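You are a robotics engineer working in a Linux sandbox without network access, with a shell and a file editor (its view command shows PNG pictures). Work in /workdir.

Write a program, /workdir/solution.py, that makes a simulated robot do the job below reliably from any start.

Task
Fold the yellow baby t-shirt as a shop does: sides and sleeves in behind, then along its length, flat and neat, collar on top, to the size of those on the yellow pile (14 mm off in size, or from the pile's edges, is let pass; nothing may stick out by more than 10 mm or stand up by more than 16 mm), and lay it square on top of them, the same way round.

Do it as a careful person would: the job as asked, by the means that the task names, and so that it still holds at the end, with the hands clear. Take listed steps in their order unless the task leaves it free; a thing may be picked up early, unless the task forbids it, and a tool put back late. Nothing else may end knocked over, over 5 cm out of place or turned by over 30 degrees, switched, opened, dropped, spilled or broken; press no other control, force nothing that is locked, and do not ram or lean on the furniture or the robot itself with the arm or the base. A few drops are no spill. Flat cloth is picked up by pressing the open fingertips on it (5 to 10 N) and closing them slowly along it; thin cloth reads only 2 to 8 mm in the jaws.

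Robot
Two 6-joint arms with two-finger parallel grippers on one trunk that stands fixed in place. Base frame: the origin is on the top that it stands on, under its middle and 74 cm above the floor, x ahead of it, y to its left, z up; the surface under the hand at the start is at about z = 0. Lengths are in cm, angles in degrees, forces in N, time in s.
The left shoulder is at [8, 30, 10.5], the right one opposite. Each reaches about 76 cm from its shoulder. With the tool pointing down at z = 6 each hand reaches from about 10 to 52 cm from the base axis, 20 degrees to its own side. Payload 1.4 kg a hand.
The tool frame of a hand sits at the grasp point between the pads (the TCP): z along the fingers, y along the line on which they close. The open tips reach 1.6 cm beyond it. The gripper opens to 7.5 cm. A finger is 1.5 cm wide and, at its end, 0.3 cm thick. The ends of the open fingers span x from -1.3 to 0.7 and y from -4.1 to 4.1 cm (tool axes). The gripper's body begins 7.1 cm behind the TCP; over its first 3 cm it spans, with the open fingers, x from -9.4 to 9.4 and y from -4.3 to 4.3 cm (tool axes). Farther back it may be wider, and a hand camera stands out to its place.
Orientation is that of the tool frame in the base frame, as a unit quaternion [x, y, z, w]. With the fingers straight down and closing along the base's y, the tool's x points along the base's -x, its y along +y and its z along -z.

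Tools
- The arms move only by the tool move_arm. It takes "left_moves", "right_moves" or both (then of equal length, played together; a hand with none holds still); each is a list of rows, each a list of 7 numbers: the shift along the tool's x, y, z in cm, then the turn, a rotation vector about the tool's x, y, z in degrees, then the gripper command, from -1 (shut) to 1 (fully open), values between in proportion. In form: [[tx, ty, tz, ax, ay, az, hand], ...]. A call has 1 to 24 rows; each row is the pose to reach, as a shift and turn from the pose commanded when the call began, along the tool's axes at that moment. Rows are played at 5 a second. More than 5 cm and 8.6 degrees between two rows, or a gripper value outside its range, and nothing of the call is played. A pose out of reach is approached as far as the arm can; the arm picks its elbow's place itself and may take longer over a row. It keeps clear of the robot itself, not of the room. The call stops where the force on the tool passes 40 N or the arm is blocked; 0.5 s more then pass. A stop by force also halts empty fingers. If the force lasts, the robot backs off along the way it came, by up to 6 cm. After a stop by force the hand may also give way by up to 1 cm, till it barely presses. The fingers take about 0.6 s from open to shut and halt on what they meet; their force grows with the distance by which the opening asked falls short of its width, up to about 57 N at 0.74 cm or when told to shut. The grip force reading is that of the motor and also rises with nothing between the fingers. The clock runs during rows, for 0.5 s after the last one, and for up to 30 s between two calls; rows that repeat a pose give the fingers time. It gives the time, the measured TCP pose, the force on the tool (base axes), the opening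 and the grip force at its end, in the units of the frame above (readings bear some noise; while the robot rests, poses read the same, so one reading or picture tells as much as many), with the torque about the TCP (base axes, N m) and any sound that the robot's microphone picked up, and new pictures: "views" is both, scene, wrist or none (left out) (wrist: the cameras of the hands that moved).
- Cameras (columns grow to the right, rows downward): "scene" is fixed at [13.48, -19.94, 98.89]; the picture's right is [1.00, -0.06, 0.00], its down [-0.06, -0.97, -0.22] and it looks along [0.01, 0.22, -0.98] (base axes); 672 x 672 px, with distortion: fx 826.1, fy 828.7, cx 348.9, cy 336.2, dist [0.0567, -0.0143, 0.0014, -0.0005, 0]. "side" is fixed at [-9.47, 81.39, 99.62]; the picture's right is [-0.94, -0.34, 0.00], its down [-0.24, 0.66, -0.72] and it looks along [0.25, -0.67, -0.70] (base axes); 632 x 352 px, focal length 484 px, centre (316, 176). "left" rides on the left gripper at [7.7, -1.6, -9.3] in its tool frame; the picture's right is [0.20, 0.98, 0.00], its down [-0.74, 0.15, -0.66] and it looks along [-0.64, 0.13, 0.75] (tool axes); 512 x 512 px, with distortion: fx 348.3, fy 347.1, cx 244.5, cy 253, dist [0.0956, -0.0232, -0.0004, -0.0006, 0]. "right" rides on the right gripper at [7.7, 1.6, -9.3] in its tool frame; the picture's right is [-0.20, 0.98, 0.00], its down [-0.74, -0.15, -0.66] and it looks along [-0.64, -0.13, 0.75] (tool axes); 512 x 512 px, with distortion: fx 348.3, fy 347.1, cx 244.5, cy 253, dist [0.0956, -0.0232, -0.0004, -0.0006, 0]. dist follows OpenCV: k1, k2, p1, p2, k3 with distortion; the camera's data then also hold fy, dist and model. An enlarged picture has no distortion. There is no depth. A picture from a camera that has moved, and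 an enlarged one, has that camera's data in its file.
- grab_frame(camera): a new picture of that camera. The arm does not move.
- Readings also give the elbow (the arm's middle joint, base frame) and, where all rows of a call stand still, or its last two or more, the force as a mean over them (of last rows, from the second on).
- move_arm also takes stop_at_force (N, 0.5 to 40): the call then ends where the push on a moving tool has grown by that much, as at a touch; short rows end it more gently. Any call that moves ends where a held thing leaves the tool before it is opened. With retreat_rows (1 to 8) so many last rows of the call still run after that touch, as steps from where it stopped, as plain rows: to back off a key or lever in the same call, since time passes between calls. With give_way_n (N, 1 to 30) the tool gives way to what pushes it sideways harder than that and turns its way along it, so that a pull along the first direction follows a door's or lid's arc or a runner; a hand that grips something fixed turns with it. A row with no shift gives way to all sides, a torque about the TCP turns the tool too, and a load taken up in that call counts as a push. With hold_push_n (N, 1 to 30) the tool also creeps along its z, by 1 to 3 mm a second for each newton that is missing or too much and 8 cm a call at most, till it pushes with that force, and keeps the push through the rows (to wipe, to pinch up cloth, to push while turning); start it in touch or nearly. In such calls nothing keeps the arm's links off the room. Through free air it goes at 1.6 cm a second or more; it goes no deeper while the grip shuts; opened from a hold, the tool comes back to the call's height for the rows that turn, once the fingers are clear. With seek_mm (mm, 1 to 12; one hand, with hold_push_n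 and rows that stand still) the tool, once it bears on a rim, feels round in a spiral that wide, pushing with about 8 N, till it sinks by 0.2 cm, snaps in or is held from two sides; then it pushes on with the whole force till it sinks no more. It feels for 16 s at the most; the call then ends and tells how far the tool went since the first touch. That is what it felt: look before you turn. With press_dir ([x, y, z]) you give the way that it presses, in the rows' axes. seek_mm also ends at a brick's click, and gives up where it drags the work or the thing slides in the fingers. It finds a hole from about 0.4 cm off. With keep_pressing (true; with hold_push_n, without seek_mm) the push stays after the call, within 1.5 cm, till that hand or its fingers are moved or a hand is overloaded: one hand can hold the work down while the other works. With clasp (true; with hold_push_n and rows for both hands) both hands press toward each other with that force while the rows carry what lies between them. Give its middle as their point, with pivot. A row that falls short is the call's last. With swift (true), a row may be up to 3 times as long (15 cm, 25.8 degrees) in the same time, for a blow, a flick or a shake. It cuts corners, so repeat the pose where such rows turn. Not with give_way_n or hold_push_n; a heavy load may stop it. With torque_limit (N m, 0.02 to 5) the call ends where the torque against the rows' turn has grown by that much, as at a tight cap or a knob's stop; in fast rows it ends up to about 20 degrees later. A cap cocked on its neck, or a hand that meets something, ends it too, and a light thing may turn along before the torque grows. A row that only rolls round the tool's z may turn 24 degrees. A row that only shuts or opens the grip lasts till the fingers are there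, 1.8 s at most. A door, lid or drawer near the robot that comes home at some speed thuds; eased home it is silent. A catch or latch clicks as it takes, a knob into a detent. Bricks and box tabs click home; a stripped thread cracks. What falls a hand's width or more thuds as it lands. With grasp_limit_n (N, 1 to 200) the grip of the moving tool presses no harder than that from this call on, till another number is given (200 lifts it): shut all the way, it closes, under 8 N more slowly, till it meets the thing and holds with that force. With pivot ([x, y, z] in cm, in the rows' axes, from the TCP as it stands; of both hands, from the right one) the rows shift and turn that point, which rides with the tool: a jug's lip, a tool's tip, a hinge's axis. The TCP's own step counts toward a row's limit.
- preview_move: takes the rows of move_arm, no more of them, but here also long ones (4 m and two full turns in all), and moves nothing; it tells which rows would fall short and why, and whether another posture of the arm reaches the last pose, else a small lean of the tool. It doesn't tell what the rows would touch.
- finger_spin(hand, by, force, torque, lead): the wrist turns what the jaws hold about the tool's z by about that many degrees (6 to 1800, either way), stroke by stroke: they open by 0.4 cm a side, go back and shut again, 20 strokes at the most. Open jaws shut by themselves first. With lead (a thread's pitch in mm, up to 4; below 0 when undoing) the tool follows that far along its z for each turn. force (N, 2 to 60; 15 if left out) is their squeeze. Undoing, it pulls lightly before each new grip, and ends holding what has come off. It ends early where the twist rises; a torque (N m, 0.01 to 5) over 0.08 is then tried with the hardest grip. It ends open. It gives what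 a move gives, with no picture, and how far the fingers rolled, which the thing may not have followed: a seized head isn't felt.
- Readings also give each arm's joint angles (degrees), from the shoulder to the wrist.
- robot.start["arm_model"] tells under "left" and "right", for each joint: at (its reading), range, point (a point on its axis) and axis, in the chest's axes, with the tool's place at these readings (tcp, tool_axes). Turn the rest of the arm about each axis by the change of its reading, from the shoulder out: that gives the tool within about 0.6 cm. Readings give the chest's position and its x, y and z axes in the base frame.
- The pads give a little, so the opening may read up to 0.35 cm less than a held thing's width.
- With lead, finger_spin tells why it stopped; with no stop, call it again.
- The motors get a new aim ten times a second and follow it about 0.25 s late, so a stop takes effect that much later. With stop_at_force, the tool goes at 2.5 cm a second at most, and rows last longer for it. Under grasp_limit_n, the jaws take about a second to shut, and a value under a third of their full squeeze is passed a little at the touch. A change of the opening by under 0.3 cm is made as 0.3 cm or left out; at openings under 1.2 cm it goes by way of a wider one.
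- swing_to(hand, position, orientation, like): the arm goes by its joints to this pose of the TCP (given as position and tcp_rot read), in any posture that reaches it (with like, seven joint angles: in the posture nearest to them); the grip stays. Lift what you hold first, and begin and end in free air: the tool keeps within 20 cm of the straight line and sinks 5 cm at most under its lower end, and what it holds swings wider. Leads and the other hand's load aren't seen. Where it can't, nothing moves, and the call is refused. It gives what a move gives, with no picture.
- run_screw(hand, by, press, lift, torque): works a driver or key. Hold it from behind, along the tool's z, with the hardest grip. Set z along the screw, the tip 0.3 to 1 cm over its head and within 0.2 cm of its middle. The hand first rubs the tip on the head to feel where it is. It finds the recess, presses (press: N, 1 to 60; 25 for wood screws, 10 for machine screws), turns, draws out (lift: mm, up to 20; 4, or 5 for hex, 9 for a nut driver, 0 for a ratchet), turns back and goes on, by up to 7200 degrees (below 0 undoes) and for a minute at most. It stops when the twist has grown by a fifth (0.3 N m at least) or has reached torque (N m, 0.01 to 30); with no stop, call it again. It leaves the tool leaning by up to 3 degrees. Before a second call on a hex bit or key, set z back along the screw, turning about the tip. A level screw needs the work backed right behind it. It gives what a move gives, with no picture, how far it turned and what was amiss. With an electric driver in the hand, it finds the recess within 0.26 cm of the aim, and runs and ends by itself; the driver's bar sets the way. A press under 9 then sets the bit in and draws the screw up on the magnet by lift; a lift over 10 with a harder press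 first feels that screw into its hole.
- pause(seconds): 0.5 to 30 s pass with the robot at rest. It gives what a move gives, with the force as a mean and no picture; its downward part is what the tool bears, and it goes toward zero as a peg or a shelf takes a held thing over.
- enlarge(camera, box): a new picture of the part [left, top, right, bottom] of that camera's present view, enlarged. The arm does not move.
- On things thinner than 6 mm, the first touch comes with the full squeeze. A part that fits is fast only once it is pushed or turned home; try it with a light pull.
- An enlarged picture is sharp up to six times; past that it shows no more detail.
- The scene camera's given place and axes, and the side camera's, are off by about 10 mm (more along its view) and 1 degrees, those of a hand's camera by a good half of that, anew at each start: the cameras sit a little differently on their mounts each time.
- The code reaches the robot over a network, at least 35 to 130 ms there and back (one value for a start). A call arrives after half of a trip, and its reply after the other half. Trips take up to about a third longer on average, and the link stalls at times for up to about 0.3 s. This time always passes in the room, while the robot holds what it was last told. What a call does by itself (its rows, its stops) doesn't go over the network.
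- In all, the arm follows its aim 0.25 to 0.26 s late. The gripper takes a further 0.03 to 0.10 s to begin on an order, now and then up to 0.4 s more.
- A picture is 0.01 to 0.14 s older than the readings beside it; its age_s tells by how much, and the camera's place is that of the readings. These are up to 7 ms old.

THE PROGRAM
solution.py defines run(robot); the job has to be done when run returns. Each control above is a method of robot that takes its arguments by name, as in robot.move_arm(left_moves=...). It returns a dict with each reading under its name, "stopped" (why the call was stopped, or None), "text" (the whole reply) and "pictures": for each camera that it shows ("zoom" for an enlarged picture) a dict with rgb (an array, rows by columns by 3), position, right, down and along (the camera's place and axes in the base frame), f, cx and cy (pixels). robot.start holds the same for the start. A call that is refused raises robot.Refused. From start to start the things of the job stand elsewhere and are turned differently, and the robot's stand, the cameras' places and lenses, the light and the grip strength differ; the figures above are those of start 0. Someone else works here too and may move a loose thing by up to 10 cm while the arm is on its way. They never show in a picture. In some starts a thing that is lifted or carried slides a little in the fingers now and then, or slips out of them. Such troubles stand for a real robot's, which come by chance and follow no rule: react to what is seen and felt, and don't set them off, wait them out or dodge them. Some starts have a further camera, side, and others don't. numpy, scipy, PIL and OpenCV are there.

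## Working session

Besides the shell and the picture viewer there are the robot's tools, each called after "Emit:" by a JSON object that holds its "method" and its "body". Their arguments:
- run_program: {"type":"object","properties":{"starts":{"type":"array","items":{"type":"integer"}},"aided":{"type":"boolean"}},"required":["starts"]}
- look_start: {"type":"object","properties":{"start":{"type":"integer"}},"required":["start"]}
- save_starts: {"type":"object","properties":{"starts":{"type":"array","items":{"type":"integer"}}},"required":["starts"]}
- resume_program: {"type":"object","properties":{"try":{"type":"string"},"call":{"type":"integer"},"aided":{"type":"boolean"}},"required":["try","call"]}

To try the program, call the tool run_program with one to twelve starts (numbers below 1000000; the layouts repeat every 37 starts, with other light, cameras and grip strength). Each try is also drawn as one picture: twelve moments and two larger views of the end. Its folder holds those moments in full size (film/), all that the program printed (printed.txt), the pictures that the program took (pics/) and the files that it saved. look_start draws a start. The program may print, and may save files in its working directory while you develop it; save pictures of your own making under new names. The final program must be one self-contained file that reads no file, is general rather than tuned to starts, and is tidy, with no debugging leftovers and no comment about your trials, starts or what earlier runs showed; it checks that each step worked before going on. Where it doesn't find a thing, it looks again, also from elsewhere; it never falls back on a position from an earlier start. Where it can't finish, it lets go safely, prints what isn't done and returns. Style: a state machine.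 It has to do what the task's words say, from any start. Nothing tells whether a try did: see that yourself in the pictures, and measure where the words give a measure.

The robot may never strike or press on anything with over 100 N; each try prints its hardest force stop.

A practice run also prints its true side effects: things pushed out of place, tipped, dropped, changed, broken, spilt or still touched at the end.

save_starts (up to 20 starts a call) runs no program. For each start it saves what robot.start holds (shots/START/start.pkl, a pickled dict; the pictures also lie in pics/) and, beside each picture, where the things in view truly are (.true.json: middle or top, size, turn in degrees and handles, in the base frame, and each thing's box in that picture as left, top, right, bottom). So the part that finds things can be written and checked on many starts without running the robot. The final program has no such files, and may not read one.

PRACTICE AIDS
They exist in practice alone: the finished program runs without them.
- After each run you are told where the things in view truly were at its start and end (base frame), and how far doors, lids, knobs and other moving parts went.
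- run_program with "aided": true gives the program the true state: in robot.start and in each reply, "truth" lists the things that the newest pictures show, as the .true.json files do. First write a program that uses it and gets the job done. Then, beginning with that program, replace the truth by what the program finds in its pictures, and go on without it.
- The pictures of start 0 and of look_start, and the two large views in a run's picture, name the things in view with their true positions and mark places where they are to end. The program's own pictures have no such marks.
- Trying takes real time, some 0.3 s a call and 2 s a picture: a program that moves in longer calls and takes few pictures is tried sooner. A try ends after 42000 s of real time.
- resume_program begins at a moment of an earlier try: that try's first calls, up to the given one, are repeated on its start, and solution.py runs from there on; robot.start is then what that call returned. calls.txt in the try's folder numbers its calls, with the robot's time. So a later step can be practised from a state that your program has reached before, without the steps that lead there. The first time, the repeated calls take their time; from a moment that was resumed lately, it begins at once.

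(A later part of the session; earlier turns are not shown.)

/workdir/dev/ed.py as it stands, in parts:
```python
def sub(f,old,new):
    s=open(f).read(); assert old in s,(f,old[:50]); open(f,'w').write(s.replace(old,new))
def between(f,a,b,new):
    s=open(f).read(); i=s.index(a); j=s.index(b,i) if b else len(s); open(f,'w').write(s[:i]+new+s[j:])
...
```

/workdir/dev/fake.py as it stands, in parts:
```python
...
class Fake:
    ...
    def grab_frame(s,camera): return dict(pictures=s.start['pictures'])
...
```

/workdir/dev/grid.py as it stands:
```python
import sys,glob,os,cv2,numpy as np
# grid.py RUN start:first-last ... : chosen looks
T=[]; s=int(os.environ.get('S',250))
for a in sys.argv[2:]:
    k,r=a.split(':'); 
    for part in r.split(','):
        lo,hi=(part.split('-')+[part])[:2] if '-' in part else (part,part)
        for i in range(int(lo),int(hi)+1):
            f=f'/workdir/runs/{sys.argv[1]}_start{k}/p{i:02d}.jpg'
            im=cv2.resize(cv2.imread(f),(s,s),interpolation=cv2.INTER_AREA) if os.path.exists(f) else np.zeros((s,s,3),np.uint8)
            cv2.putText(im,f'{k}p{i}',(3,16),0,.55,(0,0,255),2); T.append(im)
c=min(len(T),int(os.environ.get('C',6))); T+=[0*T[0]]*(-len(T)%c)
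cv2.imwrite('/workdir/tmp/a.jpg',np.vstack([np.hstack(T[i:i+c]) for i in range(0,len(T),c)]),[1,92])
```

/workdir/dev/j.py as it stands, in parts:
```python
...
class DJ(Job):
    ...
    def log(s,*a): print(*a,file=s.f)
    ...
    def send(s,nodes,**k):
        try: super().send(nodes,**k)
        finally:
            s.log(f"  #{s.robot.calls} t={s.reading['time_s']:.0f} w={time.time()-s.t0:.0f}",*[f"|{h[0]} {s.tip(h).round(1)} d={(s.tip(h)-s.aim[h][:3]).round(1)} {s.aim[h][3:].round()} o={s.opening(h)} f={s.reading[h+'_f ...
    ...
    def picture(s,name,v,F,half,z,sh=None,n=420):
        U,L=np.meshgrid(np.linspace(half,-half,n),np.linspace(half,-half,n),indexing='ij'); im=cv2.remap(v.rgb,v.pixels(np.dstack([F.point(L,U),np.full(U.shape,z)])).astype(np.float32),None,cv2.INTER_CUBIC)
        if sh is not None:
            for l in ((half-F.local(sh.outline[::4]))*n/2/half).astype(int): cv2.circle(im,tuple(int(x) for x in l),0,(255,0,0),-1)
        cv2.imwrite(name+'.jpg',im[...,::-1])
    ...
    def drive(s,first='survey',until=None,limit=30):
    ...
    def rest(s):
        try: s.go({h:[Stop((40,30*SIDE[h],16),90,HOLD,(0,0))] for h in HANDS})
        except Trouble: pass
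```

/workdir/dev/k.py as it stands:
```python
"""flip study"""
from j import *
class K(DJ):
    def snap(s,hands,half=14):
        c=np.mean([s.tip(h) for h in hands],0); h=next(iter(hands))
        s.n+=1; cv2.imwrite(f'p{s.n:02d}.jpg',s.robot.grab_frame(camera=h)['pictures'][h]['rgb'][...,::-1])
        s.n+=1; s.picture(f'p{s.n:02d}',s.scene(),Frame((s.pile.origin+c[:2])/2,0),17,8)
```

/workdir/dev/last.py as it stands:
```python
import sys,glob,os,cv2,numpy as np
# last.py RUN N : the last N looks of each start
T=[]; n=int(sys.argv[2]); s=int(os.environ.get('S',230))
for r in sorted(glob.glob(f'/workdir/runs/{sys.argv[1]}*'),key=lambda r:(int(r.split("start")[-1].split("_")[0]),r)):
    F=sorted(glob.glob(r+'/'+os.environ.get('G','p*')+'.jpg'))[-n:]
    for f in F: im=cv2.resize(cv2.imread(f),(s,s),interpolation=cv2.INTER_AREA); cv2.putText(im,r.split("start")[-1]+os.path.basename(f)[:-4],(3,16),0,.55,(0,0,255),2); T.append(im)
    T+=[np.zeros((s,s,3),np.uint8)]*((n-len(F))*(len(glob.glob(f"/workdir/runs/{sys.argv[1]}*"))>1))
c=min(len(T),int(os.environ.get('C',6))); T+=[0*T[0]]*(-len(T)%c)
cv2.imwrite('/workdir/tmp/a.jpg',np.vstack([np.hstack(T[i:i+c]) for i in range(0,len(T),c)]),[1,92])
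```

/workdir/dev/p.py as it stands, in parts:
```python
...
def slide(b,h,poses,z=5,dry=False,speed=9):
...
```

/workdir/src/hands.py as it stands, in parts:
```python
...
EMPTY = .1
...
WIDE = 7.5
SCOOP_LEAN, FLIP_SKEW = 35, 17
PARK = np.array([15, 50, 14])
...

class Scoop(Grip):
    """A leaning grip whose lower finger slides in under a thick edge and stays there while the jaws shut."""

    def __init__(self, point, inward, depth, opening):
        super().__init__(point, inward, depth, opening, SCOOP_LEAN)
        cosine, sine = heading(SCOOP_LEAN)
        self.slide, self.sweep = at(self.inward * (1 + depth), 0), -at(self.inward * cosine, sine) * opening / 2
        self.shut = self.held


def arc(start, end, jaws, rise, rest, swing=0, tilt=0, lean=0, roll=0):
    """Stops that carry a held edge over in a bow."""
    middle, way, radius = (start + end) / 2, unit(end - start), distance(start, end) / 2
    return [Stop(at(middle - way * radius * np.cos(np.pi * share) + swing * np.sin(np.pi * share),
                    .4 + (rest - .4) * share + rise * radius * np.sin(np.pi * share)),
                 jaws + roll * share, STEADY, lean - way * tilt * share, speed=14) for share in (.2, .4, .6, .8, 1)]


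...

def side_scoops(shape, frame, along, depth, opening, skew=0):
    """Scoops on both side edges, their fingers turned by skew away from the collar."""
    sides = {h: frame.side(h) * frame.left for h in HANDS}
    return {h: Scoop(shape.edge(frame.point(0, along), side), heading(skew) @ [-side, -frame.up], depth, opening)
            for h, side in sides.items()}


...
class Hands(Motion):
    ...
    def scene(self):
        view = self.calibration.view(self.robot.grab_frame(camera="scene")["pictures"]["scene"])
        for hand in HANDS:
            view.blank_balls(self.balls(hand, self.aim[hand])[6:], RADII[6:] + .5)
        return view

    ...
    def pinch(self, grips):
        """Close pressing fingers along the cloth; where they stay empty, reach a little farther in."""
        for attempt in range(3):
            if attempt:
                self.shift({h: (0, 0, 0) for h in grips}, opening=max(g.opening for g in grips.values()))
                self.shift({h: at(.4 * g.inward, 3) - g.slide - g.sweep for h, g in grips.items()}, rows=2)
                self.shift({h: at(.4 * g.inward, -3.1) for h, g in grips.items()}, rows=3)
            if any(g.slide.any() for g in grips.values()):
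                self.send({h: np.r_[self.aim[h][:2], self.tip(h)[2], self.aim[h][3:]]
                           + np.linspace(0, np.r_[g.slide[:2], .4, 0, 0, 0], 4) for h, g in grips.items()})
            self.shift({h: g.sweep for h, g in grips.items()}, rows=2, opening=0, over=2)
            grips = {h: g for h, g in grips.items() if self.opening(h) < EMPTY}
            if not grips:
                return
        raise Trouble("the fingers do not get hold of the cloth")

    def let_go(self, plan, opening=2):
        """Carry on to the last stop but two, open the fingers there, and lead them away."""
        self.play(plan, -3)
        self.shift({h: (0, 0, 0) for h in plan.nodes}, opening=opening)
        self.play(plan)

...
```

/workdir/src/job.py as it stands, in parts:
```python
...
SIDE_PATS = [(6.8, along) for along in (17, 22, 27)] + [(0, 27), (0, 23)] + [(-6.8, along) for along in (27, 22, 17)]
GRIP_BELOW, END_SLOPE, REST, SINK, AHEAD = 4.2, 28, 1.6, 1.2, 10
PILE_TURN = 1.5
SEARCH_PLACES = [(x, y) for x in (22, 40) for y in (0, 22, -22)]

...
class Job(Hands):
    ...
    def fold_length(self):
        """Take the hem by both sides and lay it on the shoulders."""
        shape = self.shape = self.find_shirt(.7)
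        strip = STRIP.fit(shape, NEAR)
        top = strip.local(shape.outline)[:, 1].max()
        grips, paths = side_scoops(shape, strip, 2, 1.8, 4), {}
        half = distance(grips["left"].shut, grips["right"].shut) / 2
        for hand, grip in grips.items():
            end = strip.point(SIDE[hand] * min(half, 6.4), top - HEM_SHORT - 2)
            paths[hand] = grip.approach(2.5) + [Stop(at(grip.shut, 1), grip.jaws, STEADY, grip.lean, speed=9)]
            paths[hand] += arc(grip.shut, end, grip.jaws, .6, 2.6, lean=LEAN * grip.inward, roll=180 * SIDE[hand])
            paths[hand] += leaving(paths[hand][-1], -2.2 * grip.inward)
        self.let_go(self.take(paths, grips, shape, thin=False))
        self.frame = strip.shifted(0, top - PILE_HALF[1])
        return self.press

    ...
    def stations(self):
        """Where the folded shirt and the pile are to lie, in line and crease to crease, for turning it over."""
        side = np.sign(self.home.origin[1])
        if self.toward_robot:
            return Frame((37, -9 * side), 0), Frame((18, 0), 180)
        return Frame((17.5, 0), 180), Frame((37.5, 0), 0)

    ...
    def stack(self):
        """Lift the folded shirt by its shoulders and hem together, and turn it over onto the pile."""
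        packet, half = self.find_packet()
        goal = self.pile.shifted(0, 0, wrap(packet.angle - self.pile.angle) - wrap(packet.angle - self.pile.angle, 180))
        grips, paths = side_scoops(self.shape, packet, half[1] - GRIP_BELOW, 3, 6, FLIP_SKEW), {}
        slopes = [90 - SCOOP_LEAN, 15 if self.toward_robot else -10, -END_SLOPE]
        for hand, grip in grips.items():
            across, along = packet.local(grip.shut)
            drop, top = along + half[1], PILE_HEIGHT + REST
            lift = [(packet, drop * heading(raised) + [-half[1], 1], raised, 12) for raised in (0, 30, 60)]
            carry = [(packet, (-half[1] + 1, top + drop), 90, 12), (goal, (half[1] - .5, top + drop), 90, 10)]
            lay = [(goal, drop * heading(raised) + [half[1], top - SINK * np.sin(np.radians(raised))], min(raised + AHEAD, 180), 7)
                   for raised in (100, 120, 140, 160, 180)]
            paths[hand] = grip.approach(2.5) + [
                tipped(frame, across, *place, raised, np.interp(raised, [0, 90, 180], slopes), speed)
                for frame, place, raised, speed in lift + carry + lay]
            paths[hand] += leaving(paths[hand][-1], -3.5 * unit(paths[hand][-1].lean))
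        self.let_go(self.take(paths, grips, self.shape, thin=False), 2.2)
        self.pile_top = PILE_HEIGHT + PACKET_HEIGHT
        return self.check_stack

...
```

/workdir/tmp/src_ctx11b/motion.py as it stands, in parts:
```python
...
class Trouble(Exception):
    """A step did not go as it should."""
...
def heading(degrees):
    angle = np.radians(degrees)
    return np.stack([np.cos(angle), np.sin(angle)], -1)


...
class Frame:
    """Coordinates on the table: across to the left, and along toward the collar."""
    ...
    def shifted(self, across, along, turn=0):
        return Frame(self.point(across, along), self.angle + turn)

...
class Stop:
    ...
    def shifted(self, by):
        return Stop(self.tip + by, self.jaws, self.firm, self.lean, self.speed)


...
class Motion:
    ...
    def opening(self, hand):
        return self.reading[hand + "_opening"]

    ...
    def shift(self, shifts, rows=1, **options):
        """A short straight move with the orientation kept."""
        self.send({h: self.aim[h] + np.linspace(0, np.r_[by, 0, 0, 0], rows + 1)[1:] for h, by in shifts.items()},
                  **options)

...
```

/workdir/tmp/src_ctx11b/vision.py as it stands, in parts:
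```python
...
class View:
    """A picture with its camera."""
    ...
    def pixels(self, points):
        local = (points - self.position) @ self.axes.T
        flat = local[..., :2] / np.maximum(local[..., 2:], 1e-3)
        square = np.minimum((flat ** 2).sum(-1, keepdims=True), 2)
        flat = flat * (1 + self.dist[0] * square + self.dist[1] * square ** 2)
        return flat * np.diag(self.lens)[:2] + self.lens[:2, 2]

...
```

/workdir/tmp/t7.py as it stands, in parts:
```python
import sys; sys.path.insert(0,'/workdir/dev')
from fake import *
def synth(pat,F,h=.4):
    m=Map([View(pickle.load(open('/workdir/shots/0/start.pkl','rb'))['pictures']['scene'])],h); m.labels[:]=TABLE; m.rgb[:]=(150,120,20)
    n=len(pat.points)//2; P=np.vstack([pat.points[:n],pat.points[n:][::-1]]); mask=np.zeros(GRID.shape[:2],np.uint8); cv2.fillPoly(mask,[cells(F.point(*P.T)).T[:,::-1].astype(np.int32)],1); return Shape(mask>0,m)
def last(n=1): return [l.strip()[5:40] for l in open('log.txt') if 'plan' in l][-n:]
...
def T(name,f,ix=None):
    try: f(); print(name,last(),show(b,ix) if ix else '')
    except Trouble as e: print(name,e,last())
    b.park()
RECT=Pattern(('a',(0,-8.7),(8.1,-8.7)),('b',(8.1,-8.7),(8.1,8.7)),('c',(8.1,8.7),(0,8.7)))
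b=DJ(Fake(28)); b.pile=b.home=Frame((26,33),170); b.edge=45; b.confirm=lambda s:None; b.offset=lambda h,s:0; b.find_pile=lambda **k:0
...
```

```bash
cd /workdir && cp -r src tmp/src_ctx12a && python3 - <<'E'
import sys; sys.path.insert(0,'/workdir/dev')
from ed import *
between(H,'class Scoop(Grip):','def arc(','''class Scoop(Grip):
    """A leaning grip whose lower finger slides in under a thick edge while the upper one comes straight down."""

    def __init__(self, point, inward, depth, opening, lean):
        super().__init__(point, inward, depth, opening, lean)
        cosine, sine = heading(lean)
        self.slide = at(self.inward * max(1 + depth - cosine * opening, .3), 0)
        self.sweep, self.shut = at(self.inward * cosine, -sine) * opening / 2, self.held


''')
sub(H,'''def side_scoops(shape, frame, along, depth, opening, skew=0):''','''def side_scoops(shape, frame, along, depth, opening, lean, skew=0):''')
sub(H,'''heading(skew) @ [-side, -frame.up], depth, opening)''','''heading(skew) @ [-side, -frame.up], depth, opening, lean)''')
sub(H,'''            if any(g.slide.any() for g in grips.values()):
''','''            scooping = any(g.slide.any() for g in grips.values())
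            if scooping:
''')
sub(H,'''np.r_[g.slide[:2], .4, 0, 0, 0], 4) for h, g in grips.items()})
            self.shift({h: g.sweep for h, g in grips.items()}, rows=2, opening=0, over=2)''','''np.r_[g.slide[:2], .4, 0, 0, 0], 4) for h, g in grips.items()})
            rows = 7 if scooping else 2
            self.shift({h: g.sweep for h, g in grips.items()}, rows=rows, opening=0, over=rows)''')
sub(H,'SCOOP_LEAN, FLIP_SKEW = 35, 17','FLIP_SKEW = 17')
sub(J,'side_scoops(shape, strip, 2, 1.8, 4)','side_scoops(shape, strip, 2, 1.8, 3, HEM_LEAN)')
sub(J,'half[1] - GRIP_BELOW, 3, 6, FLIP_SKEW)','half[1] - GRIP_BELOW, 3, 4.5, FLIP_LEAN, FLIP_SKEW)')
sub(J,'[90 - SCOOP_LEAN,','[90 - FLIP_LEAN,')
sub(J,'PILE_TURN = 1.5','PILE_TURN = 1.5\nHEM_LEAN, FLIP_LEAN = 40, 50')
E
cat > tmp/t9.py <<'E'
from t7 import *
import job,hands
for lean,end in ((35,28),(50,28),(58,28),(50,15),(50,5)):
  job.FLIP_LEAN=lean; job.END_SLOPE=end
  for tw in (True,False):
    b.toward_robot=tw; P,Q=b.stations()
    for dy,da in ((0,0),(2,-7)):
        b.frame=P=P.shifted(dy,0,da); b.pile=Q.shifted(dy,0,da); b.find_shirt=lambda *a:synth(RECT,P); b.pile_top=6; T(f'stack{lean,end,tw,dy,da}',b.stack,(2,-3) if dy==0 else None)
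E
mkdir -p tmp/dry; cd tmp/dry && PYTHONPATH=$PYTHONPATH:/workdir/tmp timeout 550 python3 ../t9.py
```

```text
stack(35, 28, True, 0, 0) ['cost=19 clash=-1.3'] [[[-17, -2, -33], [-163, 10, -51]], [[17, -2, 33], [163, 10, 51]]]
stack(35, 28, True, 2, -7) ['cost=23 clash=-1.0'] 
stack(35, 28, False, 0, 0) ['cost=18 clash=-1.2'] [[[-163, 10, -33], [-17, -2, -59]], [[163, 10, 33], [17, -2, 59]]]
stack(35, 28, False, 2, -7) ['cost=24 clash=-1.2'] 
stack(50, 28, True, 0, 0) ['cost=31 clash=-1.3'] [[[-17, -7, -48], [-163, 10, -51]], [[17, 1, 48], [163, 10, 51]]]
stack(50, 28, True, 2, -7) ['cost=25 clash=-1.3'] 
stack(50, 28, False, 0, 0) ['cost=54 clash=-0.6'] [[[-163, 15, -40], [-17, -2, -59]], [[163, 15, 40], [17, -2, 59]]]
stack(50, 28, False, 2, -7) ['cost=60 clash=-0.6'] 
stack(58, 28, True, 0, 0) ['cost=43 clash=-0.7'] [[[-32, -9, -55], [-163, 10, -51]], [[17, -1, 55], [163, 10, 51]]]
stack(58, 28, True, 2, -7) ['cost=38 clash=-0.8'] 
stack(58, 28, False, 0, 0) ['cost=122 clash=-0.2'] [[[-163, 17, -39], [-17, -2, -59]], [[163, 17, 39], [17, -2, 59]]]
stack(58, 28, False, 2, -7) ['cost=125 clash=-0.0'] 
stack(50, 15, True, 0, 0) ['cost=56 clash=-1.3'] [[[-17, -7, -48], [-163, 22, -48]], [[17, 1, 48], [163, 22, 48]]]
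stack(50, 15, True, 2, -7) ['cost=50 clash=-0.9'] 
stack(50, 15, False, 0, 0) ['cost=65 clash=-0.6'] [[[-163, 15, -40], [-17, -6, -80]], [[163, 15, 40], [17, -6, 80]]]
stack(50, 15, False, 2, -7) ['cost=77 clash=-0.6'] 
stack(50, 5, True, 0, 0) ['cost=88 clash=-1.2'] [[[-17, -7, -48], [-163, 25, -49]], [[17, 1, 48], [163, 25, 49]]]
stack(50, 5, True, 2, -7) ['cost=83 clash=-0.9'] 
stack(50, 5, False, 0, 0) ['cost=72 clash=-0.6'] [[[-163, 15, -40], [-17, -1, -81]], [[163, 15, 40], [32, -9, 81]]]
stack(50, 5, False, 2, -7) ['cost=80 clash=-0.6'] 
```

```bash
cd /workdir && sed -i 's/^HEM_LEAN, FLIP_LEAN = 40, 50/HEM_LEAN, FLIP_LEAN = 40, 44/; s/GRIP_BELOW, END_SLOPE, REST, SINK, AHEAD = 4.2, 28, 1.6, 1.2, 10/GRIP_BELOW, END_SLOPE, REST, SINK, AHEAD = 4.2, 16, 1.2, .8, 10/' src/job.py && cat > solution.py <<'E'
import sys; sys.path.insert(0,'/workdir/dev')
from k import *
import job
def run(robot):
    b=K(robot,'093_start27/stack_103'); b.n=0; b.watch=dict(stack=(2,6,-3,-2))
    try:
        b.drive('stack',until='smooth',limit=14)
    except Exception: b.log(traceback.format_exc()); print('CRASH')
    b.rest()
E
```

```text
(no output)
```

Emit:
{"method": "resume_program", "body": {"try": "093_start27", "call": 103, "aided": true}}

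```text
start 27: the program ran to its end; ended at 313 s after 25 calls; force stops 0; side effects: tee pile was pushed out of place; picture: runs/094_start27/film.png
truly, at the start (base frame, cm): yellow baby t-shirt middle [17.8, 2.9, 1.7], its own corners (two of the hem, then the upper outer ends) [[21.2, 5.6, 0.2], [17.1, 5.1, 0.2], [19.8, -7.1, 0.2], [11.0, 6.1, 1.2]], the middle of its top edge [20.7, 11.2, 0.3], 35% lying open; folded baby t-shirt middle [31.0, -23.9, 5.0], turned -124.0 degrees; folded baby t-shirt middle [30.6, -24.7, 3.0], turned -123.0 degrees; folded baby t-shirt middle [31.4, -24.3, 1.0], turned -125.0 degrees
truly, at the end (base frame, cm): yellow baby t-shirt middle [36.3, 0.2, 7.6], its own corners (two of the hem, then the upper outer ends) [[41.6, 3.9, 7.8], [43.8, -4.2, 7.2], [38.1, 3.9, 6.5], [38.8, -2.0, 7.2]], the middle of its top edge [43.3, -2.6, 7.2], 27% lying open; folded baby t-shirt middle [37.8, 0.3, 5.0], turned -93.0 degrees; folded baby t-shirt middle [38.0, -0.7, 3.0], turned -92.0 degrees; camomile sample pack middle [24.5, 54.5, 1.2], turned -88.0 degrees; folded baby t-shirt middle [38.6, -0.3, 1.0], turned -95.0 degrees
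```

```bash
cd /workdir && cat runs/094_start27/log.txt | cut -c1-230; S=330 C=5 python3 dev/last.py 094 12
```

```text
STATE stack call 103
SHIRT 1 285 top=3.1 z=1.0 open=0.31
NOTE K [17.8 18.4] -181
  plan cost=67 clash=-0.7
  #106 t=282 w=10 |l [13.2  6.7  4. ] d=[-0.2  0.  -0.1] [-164.   12.  -42.] o=4.49 f=1.7 |r [13.2 -8.8  4.1] d=[0. 0. 0.] [147.  13.  42.] o=4.49 f=1.9
  plan cost=51 clash=-0.7
  #108 t=284 w=15 |l [13.3  6.4  1.2] d=[-0.1 -0.2  0.5] [-149.   12.  -42.] o=4.49 f=3.7 |r [13.2 -8.4  2.1] d=[0.  0.5 1.4] [147.  21.  34.] o=4.47 f=16.2
  #109 t=285 w=21 |l [13.5  6.1  1.5] d=[-0.   0.3 -0.2] [-149.   12.  -42.] o=4.49 f=-0.6 |r [13.4 -8.2  2.4] d=[-0.  -0.  -0.1] [147.  21.  34.] o=4.49 f=-2.2
  #110 t=287 w=35 |l [14.1  4.1  0.5] d=[ 0.1 -0.2  0.5] [-149.   12.  -42.] o=0.33 f=2.1 |r [14.1 -6.2  1.4] d=[0.2 0.4 0.5] [147.  21.  34.] o=0.68 f=3.4
PINCH calls 2 ('l', 0.33) ('r', 0.68)
  #111 t=288 w=45 |l [14.1  4.3  1. ] d=[ 0.1 -0.   0. ] [-164.    4.  -42.] o=0.31 f=0.8 |r [14.2 -6.1  1.6] d=[0.3 0.6 0.6] [162.  13.  34.] o=0.68 f=1.6
  #114 t=292 w=87 |l [29.3  5.7 20.6] d=[-0.1  0.2  0.1] [-85.  10. -73.] o=0.29 f=-1.8 |r [28.9 -5.5 20.3] d=[ 0.1 -0.1 -0.3] [80. 17. 71.] o=0.64 f=-2.0
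  #117 t=298 w=140 |l [42.3  4.8  7.6] d=[ 0.2 -0.1  0.4] [-20.  -1. -78.] o=0.26 f=2.1 |r [41.6 -5.8  7.5] d=[-0.   0.2  0.3] [14. -2. 72.] o=0.62 f=0.6
  #120 t=304 w=218 |l [42.2  4.8  7.6] d=[ 0.1 -0.2  0.4] [-20.  -1. -78.] o=2.16 f=0.9 |r [41.6 -5.9  7.4] d=[-0.1  0.1  0.2] [14. -2. 72.] o=2.24 f=-0.2
  #123 t=306 w=234 |l [44.2 10.5 12.9] d=[ 0.1 -0.  -0.3] [-20.  15. -49.] o=2.16 f=0.7 |r [ 43.2 -11.9  12.8] d=[ 0.  -0.2 -0.4] [14. 12. 50.] o=2.24 f=-2.8
STATE check_stack call 123
  plan cost=1 clash=-1.7
  #124 t=310 w=237 |l [15.1 50.1 14.1] d=[0.1 0.1 0.1] [66.  9.  2.] o=2.16 f=-1.0 |r [ 15.3 -50.1  14. ] d=[ 0.3 -0.1  0. ] [-66.   9.  -2.] o=2.24 f=-0.3
NOTE laid top 10.5 mid [ 0.2 -1.5] neck [-2.3  5.6] corners [(7.2, -8.8, 7.1), (-7.5, -6.9, 7.9), (-6.8, 7.0, 7.0), (7.9, 5.5, 8.1)] pile [37.78127583 -0.08619208] -2.638695961165155
STATE smooth call 127
  plan cost=1 clash=-1.7
  #128 t=313 w=241 |l [39.7 29.8 15.9] d=[-0.3 -0.2 -0.1] [ 0. 14.  0.] o=2.16 f=-4.2 |r [ 40.  -29.9  16. ] d=[-0.   0.1 -0. ] [ 0. 14.  0.] o=2.24 f=-5.2
```

View /workdir/tmp/a.jpg

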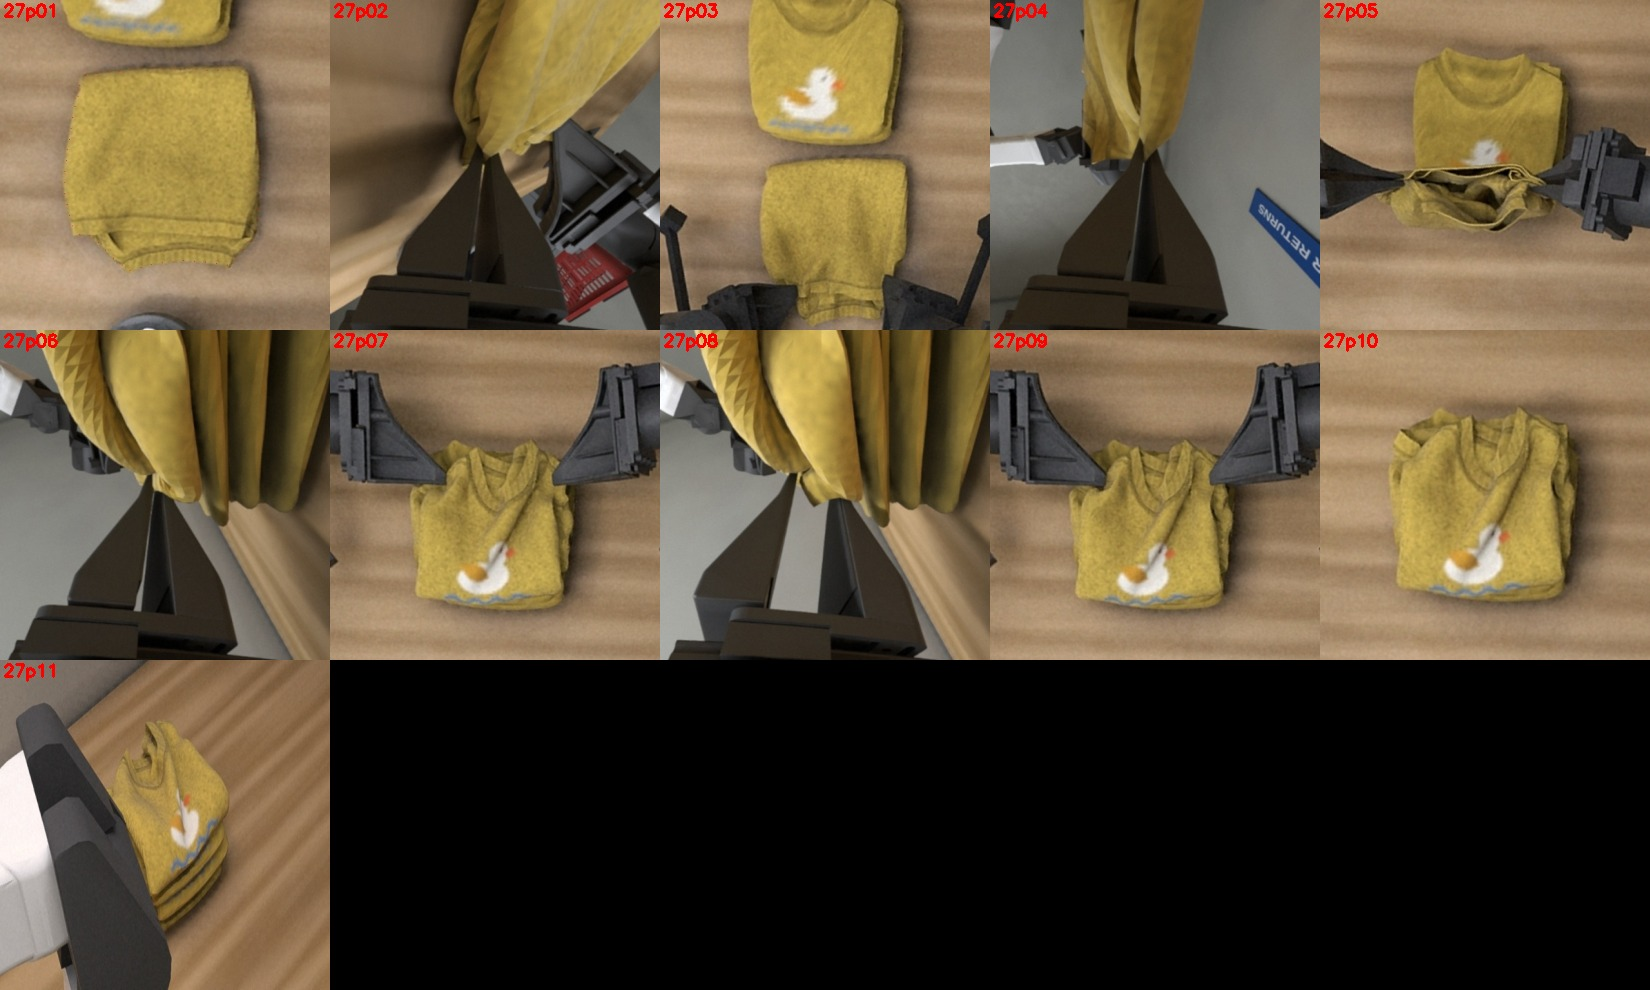

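```bash
cd /workdir && cat > dev/k.py <<'E'
"""flip study"""
from j import *
class Done(Exception): pass
class K(DJ):
    def snap(s,hands,half=14):
        c=np.mean([s.tip(h) for h in hands],0)
        s.n+=1; s.picture(f'p{s.n:02d}',s.scene(),Frame(c[:2],0),13,c[2])
        if s.stop_at is not None and s.last.done>=s.last.marks[s.stop_at]: raise Done
    stop_at=None
    def wr(s,hands=HANDS):
        for h in hands:
            v=View(s.robot.grab_frame(camera=h)['pictures'][h]); m=np.clip(v.pixels(s.tip(h)).astype(int),150,362)
            s.n+=1; cv2.imwrite(f'p{s.n:02d}.jpg',v.rgb[m[1]-150:m[1]+150,m[0]-150:m[0]+150,::-1])
E
cat > solution.py <<'E'
import sys; sys.path.insert(0,'/workdir/dev')
from k import *
import job
class X(K):
    def pinch(s,grips):
        s.wr()
        s.send({h: np.r_[s.aim[h][:2], s.tip(h)[2], s.aim[h][3:]]+np.linspace(0,np.r_[g.slide[:2],.15,0,0,0],4) for h,g in grips.items()}); s.wr()
        for o in (3,1.5,0): s.shift({h:g.sweep/3 for h,g in grips.items()},rows=3,opening=o,over=3); s.wr()
def run(robot):
    b=X(robot,'093_start27/stack_103'); b.n=0; b.watch=dict(stack=(4,6)); b.stop_at=6
    try:
        b.drive('stack',until='smooth',limit=14)
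    except Done: pass
    except Exception: b.log(traceback.format_exc()); print('CRASH')
E
```

```text
(no output)
```

Emit:
{"method": "resume_program", "body": {"try": "093_start27", "call": 103, "aided": true}}

```text
start 27: the program ran to its end; ended at 298 s after 23 calls; force stops 0; side effects: tee pile was pushed out of place; baby tee is still touched; picture: runs/095_start27/film.png
truly, at the start (base frame, cm): yellow baby t-shirt middle [17.8, 2.9, 1.7], its own corners (two of the hem, then the upper outer ends) [[21.2, 5.6, 0.2], [17.1, 5.1, 0.2], [19.8, -7.1, 0.2], [11.0, 6.1, 1.2]], the middle of its top edge [20.7, 11.2, 0.3], 35% lying open; folded baby t-shirt middle [31.0, -23.9, 5.0], turned -124.0 degrees; folded baby t-shirt middle [30.6, -24.7, 3.0], turned -123.0 degrees; folded baby t-shirt middle [31.4, -24.3, 1.0], turned -125.0 degrees
truly, at the end (base frame, cm): yellow baby t-shirt middle [28.7, 0.6, 14.5], its own corners (two of the hem, then the upper outer ends) [[28.7, 4.6, 20.8], [29.3, -3.7, 21.8], [29.7, 3.8, 16.6], [27.2, -1.1, 18.2]], the middle of its top edge [24.9, -1.2, 23.3], 11% lying open; folded baby t-shirt middle [37.9, 0.3, 5.0], turned -93.0 degrees; folded baby t-shirt middle [38.0, -0.7, 3.0], turned -92.0 degrees; folded baby t-shirt middle [38.6, -0.3, 1.0], turned -95.0 degrees
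truly, parts that move: teal sample box inner wall turns from 90 (shut) to 0 (open) degrees: -0 at the start, -0 to -0 on the way, -0 at the end; teal sample box wall top turns from 90 (shut) to 0 (open) degrees: -0 at the start, -0 to -0 on the way, -0 at the end; teal sample box front wall turns from 90 (shut) to 0 (open) degrees: -0 at the start, -0 to -0 on the way, -0 at the end; teal sample box right front ear turns from 90 (shut) to 0 (open) degrees: -0 at the start, -0 to -0 on the way, -0 at the end
```

```bash
cd /workdir && grep '#' runs/095_start27/log.txt | cut -c1-230; S=300 C=5 python3 dev/grid.py 095 27:2,4,6,8,10,3,5,7,9,11,12,13
```

```text
  #106 t=282 w=9 |l [13.2  6.7  4.1] d=[-0.2  0.   0. ] [-164.   12.  -42.] o=4.49 f=2.3 |r [13.1 -8.8  4.1] d=[0.  0.  0.1] [147.  14.  42.] o=4.49 f=1.2
  #108 t=284 w=14 |l [13.3  6.5  1.2] d=[-0.1 -0.2  0.4] [-149.   12.  -42.] o=4.49 f=7.0 |r [13.1 -8.4  2.1] d=[-0.   0.5  1.4] [147.  22.  34.] o=4.49 f=15.7
  #111 t=286 w=20 |l [13.5  6.1  1.3] d=[-0.1  0.2 -0.1] [-149.   12.  -42.] o=4.49 f=0.6 |r [13.2 -8.1  2.3] d=[-0.1 -0.   0. ] [147.  22.  34.] o=4.49 f=1.0
  #114 t=288 w=30 |l [13.7  5.4  0.8] d=[-0.  0.  0.] [-149.   12.  -42.] o=3.0 f=0.0 |r [13.5 -7.7  1.8] d=[ 0.  -0.1  0. ] [147.  22.  34.] o=3.02 f=1.0
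  #117 t=290 w=45 |l [13.9  4.8  0.4] d=[ 0.  -0.   0.1] [-149.   12.  -42.] o=1.33 f=-1.5 |r [13.7 -7.   1.3] d=[0.1 0.  0.1] [147.  22.  34.] o=1.53 f=1.7
  #120 t=292 w=60 |l [14.3  4.   0.4] d=[ 0.2 -0.4  0.6] [-149.   12.  -42.] o=0.44 f=3.1 |r [14.  -6.   1.4] d=[0.1 0.6 0.6] [147.  22.  34.] o=0.61 f=4.1
  #123 t=296 w=92 |l [20.6  4.4 12.3] d=[-0.1  0.2 -0.3] [-119.   -0.  -71.] o=0.42 f=0.5 |r [20.3 -6.7 12.4] d=[-0.2  0.  -0.1] [117.   3.  71.] o=0.55 f=0.1
  #125 t=298 w=109 |l [29.3  5.5 20.6] d=[-0.  0.  0.] [-85.  10. -73.] o=0.42 f=-1.9 |r [28.7 -5.4 20.4] d=[-0.1  0.  -0.1] [80. 17. 71.] o=0.55 f=1.3
```

View /workdir/tmp/a.jpg

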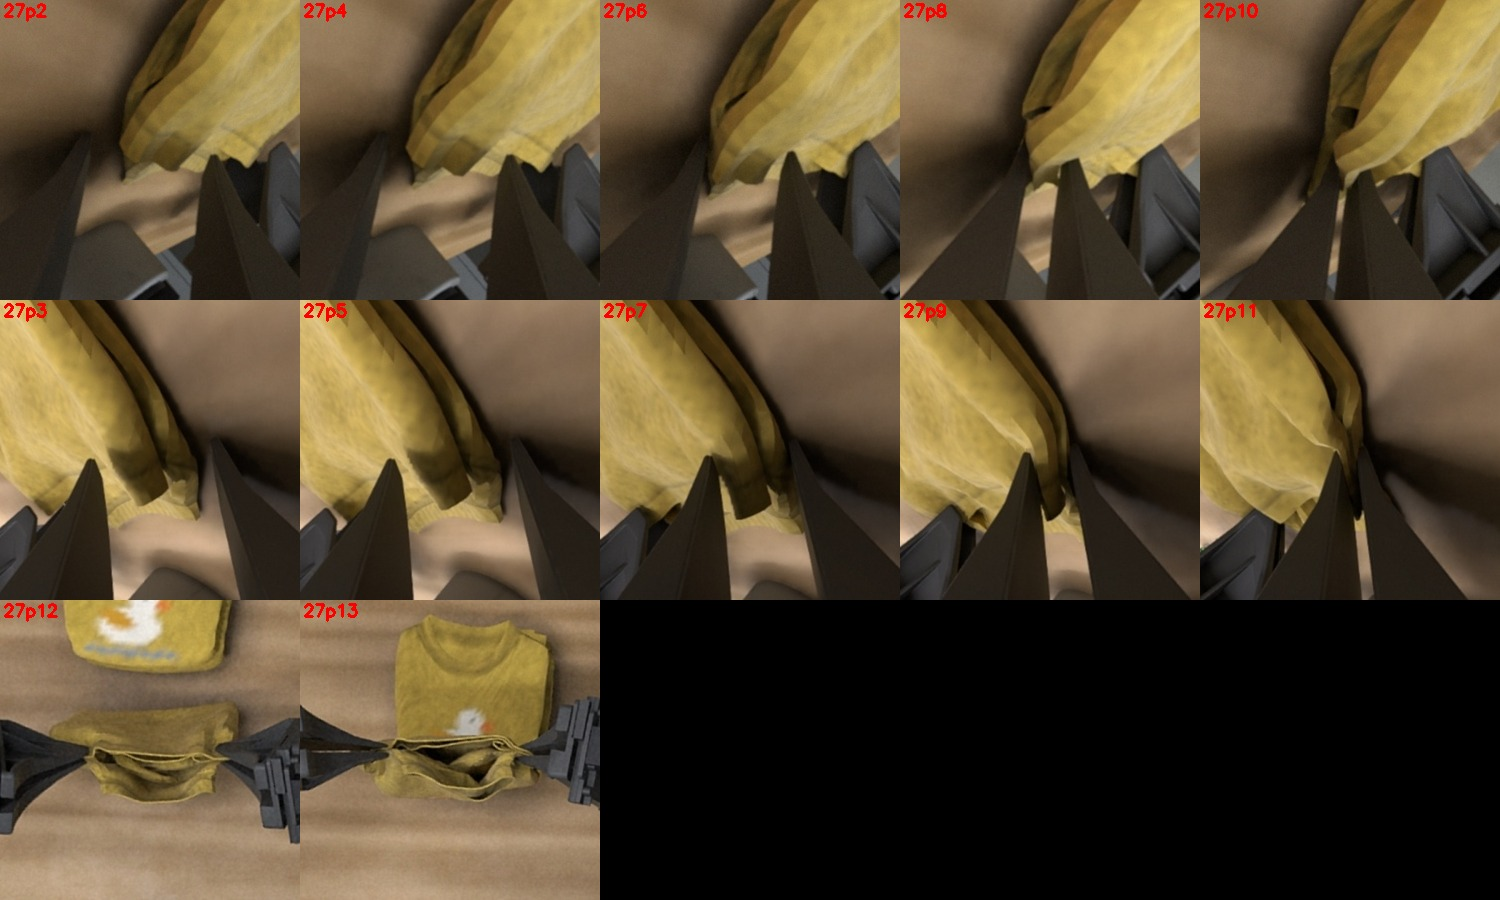

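```bash
cd /workdir && python3 - <<'E'
import sys; sys.path.insert(0,'/workdir/dev')
from ed import *
between(H,'    def pinch(self, grips):','    def let_go(','''    def touch(self, hands, lag):
        """Lower the hands until the table holds each back by about this much."""
        for _ in range(3):
            missing = {h: lag - (self.tip(h)[2] - self.aim[h][2]) for h in hands}
            deeper = {h: (0, 0, -gap) for h, gap in missing.items() if gap > .35}
            if deeper:
                self.shift(deeper, rows=2)

    def pinch(self, grips):
        """Close pressing fingers along the cloth; where they stay empty, reach a little farther in."""
        scooping = any(g.slide.any() for g in grips.values())
        rows = 7 if scooping else 2
        for attempt in range(3):
            if attempt:
                self.shift({h: (0, 0, 0) for h in grips}, opening=max(g.opening for g in grips.values()))
                self.shift({h: at(.4 * g.inward, 3) - g.slide - g.sweep for h, g in grips.items()}, rows=2)
                self.shift({h: at(.4 * g.inward, -3.1) for h, g in grips.items()}, rows=3)
            self.touch(grips, 1.4 if scooping else .8)
            if scooping:
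                self.send({h: np.r_[self.aim[h][:2], self.tip(h)[2], self.aim[h][3:]]
                           + np.linspace(0, np.r_[g.slide[:2], .15, 0, 0, 0], 3) for h, g in grips.items()})
            self.shift({h: g.sweep for h, g in grips.items()}, rows=rows, opening=0, over=rows)
            grips = {h: g for h, g in grips.items() if self.opening(h) < EMPTY}
            if not grips:
                return
        raise Trouble("the fingers do not get hold of the cloth")

''')
E
cat > tmp/t9.py <<'E'
from t7 import *
import job,hands
for x in (17.5,19,20.5,22):
    b.toward_robot=False; P,Q=Frame((x,0),180),Frame((x+20,0),0)
    for dy,da in ((0,0),(2,-7)):
        b.frame=P=P.shifted(dy,0,da); b.pile=Q.shifted(dy,0,da); b.find_shirt=lambda *a:synth(RECT,P); b.pile_top=6; T(f'stack{x,dy,da}',b.stack,(2,-3) if dy==0 else None)
for x in (35,37,39):
    b.toward_robot=True; P,Q=Frame((x,0),0),Frame((x-19,0),180)
    for dy,da in ((0,0),(-6,0),(-9,0)):
        b.frame=P2=P.shifted(dy,0,da); b.pile=Q; b.find_shirt=lambda *a:synth(RECT,P2); b.pile_top=6; T(f'stackT{x,dy,da}',b.stack,(2,-3) if dy==0 else None)
E
cd tmp/dry && PYTHONPATH=$PYTHONPATH:/workdir/tmp timeout 550 python3 ../t9.py; cd /workdir;  cat > solution.py <<'E'
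import sys; sys.path.insert(0,'/workdir/dev')
from k import *
import job
class X(K):
    def pinch(s,grips): super().pinch(grips); s.wr()
def run(robot):
    b=X(robot,'093_start27/stack_103'); b.n=0; b.watch=dict(stack=(6,-3))
    try:
        b.drive('stack',until='smooth',limit=14)
    except Done: pass
    except Exception: b.log(traceback.format_exc()); print('CRASH')
    b.rest()
E
```

```text
stack(17.5, 0, 0) ['cost=56 clash=-0.4'] [[[-163, 13, -34], [-17, -6, -79]], [[163, 13, 34], [17, -6, 79]]]
stack(17.5, 2, -7) ['cost=62 clash=-0.3'] 
stack(19, 0, 0) ['cost=59 clash=-0.9'] [[[-163, 13, -34], [-17, 2, -63]], [[163, 13, 34], [17, 2, 71]]]
stack(19, 2, -7) ['cost=60 clash=-0.9'] 
stack(20.5, 0, 0) ['cost=70 clash=-0.9'] [[[-163, 13, -34], [-17, 2, -79]], [[163, 13, 34], [17, 2, 79]]]
stack(20.5, 2, -7) ['cost=76 clash=-0.8'] 
stack(22, 0, 0) ['cost=79 clash=-0.6'] [[[-163, 5, -42], [-17, 2, -87]], [[163, 5, 42], [17, 2, 87]]]
stack(22, 2, -7) ['cost=93 clash=-0.9'] 
stackT(35, 0, 0) ['cost=44 clash=-1.8'] [[[-17, -5, -42], [-163, 22, -47]], [[17, -5, 42], [163, 22, 47]]]
stackT(35, -6, 0) ['cost=40 clash=-1.2'] 
stackT(35, -9, 0) ['cost=39 clash=-1.2'] 
stackT(37, 0, 0) ['cost=47 clash=-1.1'] [[[-17, -5, -42], [-163, 22, -47]], [[17, -5, 42], [163, 22, 47]]]
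stackT(37, -6, 0) ['cost=49 clash=-0.8'] 
stackT(37, -9, 0) ['cost=50 clash=-0.8'] 
stackT(39, 0, 0) ['cost=67 clash=-1.4'] [[[-17, 3, -42], [-163, 22, -47]], [[17, 3, 42], [163, 22, 47]]]
stackT(39, -6, 0) ['cost=68 clash=-1.2'] 
stackT(39, -9, 0) ['cost=69 clash=-1.1'] 
```

Emit:
{"method": "resume_program", "body": {"try": "093_start27", "call": 103, "aided": true}}

```text
start 27: the program ran to its end; ended at 309 s after 21 calls; force stops 0; side effects: tee pile was pushed out of place; picture: runs/096_start27/film.png
truly, at the start (base frame, cm): yellow baby t-shirt middle [17.8, 2.9, 1.7], its own corners (two of the hem, then the upper outer ends) [[21.2, 5.6, 0.2], [17.1, 5.1, 0.2], [19.8, -7.1, 0.2], [11.0, 6.1, 1.2]], the middle of its top edge [20.7, 11.2, 0.3], 35% lying open; folded baby t-shirt middle [31.0, -23.9, 5.0], turned -124.0 degrees; folded baby t-shirt middle [30.6, -24.7, 3.0], turned -123.0 degrees; folded baby t-shirt middle [31.4, -24.3, 1.0], turned -125.0 degrees
truly, at the end (base frame, cm): yellow baby t-shirt middle [36.5, 0.1, 7.5], its own corners (two of the hem, then the upper outer ends) [[41.9, 4.0, 7.9], [43.7, -4.5, 7.5], [39.5, 3.2, 6.7], [39.4, -2.3, 8.1]], the middle of its top edge [44.4, -1.3, 7.3], 27% lying open; folded baby t-shirt middle [37.9, 0.2, 5.0], turned -93.0 degrees; folded baby t-shirt middle [38.0, -0.8, 3.0], turned -92.0 degrees; camomile sample pack middle [24.5, 54.5, 1.2], turned -88.0 degrees; folded baby t-shirt middle [38.6, -0.4, 1.0], turned -95.0 degrees
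truly, parts that move: teal sample box inner wall turns from 90 (shut) to 0 (open) degrees: -0 at the start, -0 to -0 on the way, -0 at the end; teal sample box wall top turns from 90 (shut) to 0 (open) degrees: -0 at the start, -0 to -0 on the way, -0 at the end; teal sample box front wall turns from 90 (shut) to 0 (open) degrees: -0 at the start, -0 to -0 on the way, -0 at the end; teal sample box right front ear turns from 90 (shut) to 0 (open) degrees: -0 at the start, -0 to -0 on the way, -0 at the end; teal sample box left side turns from 90 (shut) to 0 (open) degrees: 0 at the start, 0 to 0 on the way, 0 at the end; teal sample box right side turns from 90 (shut) to 0 (open) degrees: 0 at the start, 0 to 0 on the way, 0 at the end
```

```bash
cd /workdir && grep '#\|NOTE\|STATE' runs/096_start27/log.txt | cut -c1-200; S=400 C=3 python3 dev/grid.py 096 27:2-7
```

```text
STATE stack call 103
NOTE K [17.7 18.5] -181
  #106 t=282 w=10 |l [13.3  6.7  4. ] d=[-0.1  0.  -0.1] [-164.   12.  -42.] o=4.49 f=1.4 |r [13.  -8.7  4.1] d=[-0.1  0.1  0.1] [147.  14.  42.] o=4.49 f=2.7
  #108 t=284 w=16 |l [13.3  6.4  1.2] d=[-0.1 -0.2  0.4] [-149.   12.  -42.] o=4.49 f=1.5 |r [13.1 -8.3  2.1] d=[0.  0.5 1.4] [147.  22.  34.] o=4.49 f=15.8
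  #109 t=285 w=21 |l [13.4  5.9  1.1] d=[-0.  -0.7  1.3] [-149.   12.  -42.] o=4.49 f=9.4
  #110 t=286 w=25 |l [13.5  5.9  1.3] d=[-0.1  0.   0.1] [-149.   12.  -42.] o=4.49 f=-0.1 |r [13.2 -8.1  2.3] d=[-0.1  0.   0. ] [147.  22.  34.] o=4.49 f=0.3
  #111 t=288 w=37 |l [14.1  3.9  0.2] d=[ 0.  -0.4  0.6] [-149.   12.  -42.] o=0.55 f=2.2 |r [14.  -6.1  1.4] d=[0.2 0.5 0.7] [147.  22.  34.] o=0.72 f=2.9
  #114 t=293 w=84 |l [29.4  5.5 20.6] d=[0.1 0.  0. ] [-85.  10. -73.] o=0.33 f=0.4 |r [28.6 -5.3 20.3] d=[-0.2  0.1 -0.3] [80. 17. 71.] o=0.68 f=-0.9
  #116 t=298 w=135 |l [42.2  4.8  7.7] d=[ 0.1 -0.1  0.5] [-20.  -1. -78.] o=0.3 f=1.4 |r [41.6 -5.9  7.4] d=[-0.1  0.1  0.2] [14. -2. 72.] o=0.66 f=0.6
  #118 t=300 w=147 |l [42.2  4.8  7.7] d=[ 0.  -0.1  0.5] [-20.  -1. -78.] o=2.2 f=1.3 |r [41.7 -5.9  7.4] d=[0.1 0.1 0.2] [14. -2. 72.] o=2.16 f=0.5
  #119 t=301 w=157 |l [44.2 10.5 12.9] d=[ 0.  -0.  -0.3] [-20.  15. -49.] o=2.2 f=-2.3 |r [ 43.1 -11.7  12.8] d=[-0.   0.  -0.4] [14. 12. 50.] o=2.16 f=-3.1
STATE check_stack call 119
  #120 t=306 w=160 |l [15.3 50.  14. ] d=[ 0.3 -0.   0. ] [66.  9.  2.] o=2.2 f=1.6 |r [ 15.  -49.9  14.1] d=[0.  0.1 0.1] [-66.   9.  -2.] o=2.16 f=2.2
NOTE laid top 10.7 mid [ 0.1 -1.3] neck [-0.9  6.7] corners [(7.9, -8.3, 7.5), (-7.6, -7.4, 7.7), (-7.3, 6.8, 7.3), (7.9, 5.1, 8.2)] pile [37.78127583 -0.08619208] -2.638695961165155
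STATE smooth call 123
  #124 t=309 w=165 |l [39.9 30.  15.9] d=[-0.1 -0.  -0.1] [ 0. 14.  0.] o=2.2 f=-3.1 |r [ 39.7 -30.1  15.9] d=[-0.3 -0.1 -0.1] [ 0. 14.  0.] o=2.16 f=-4.3
```

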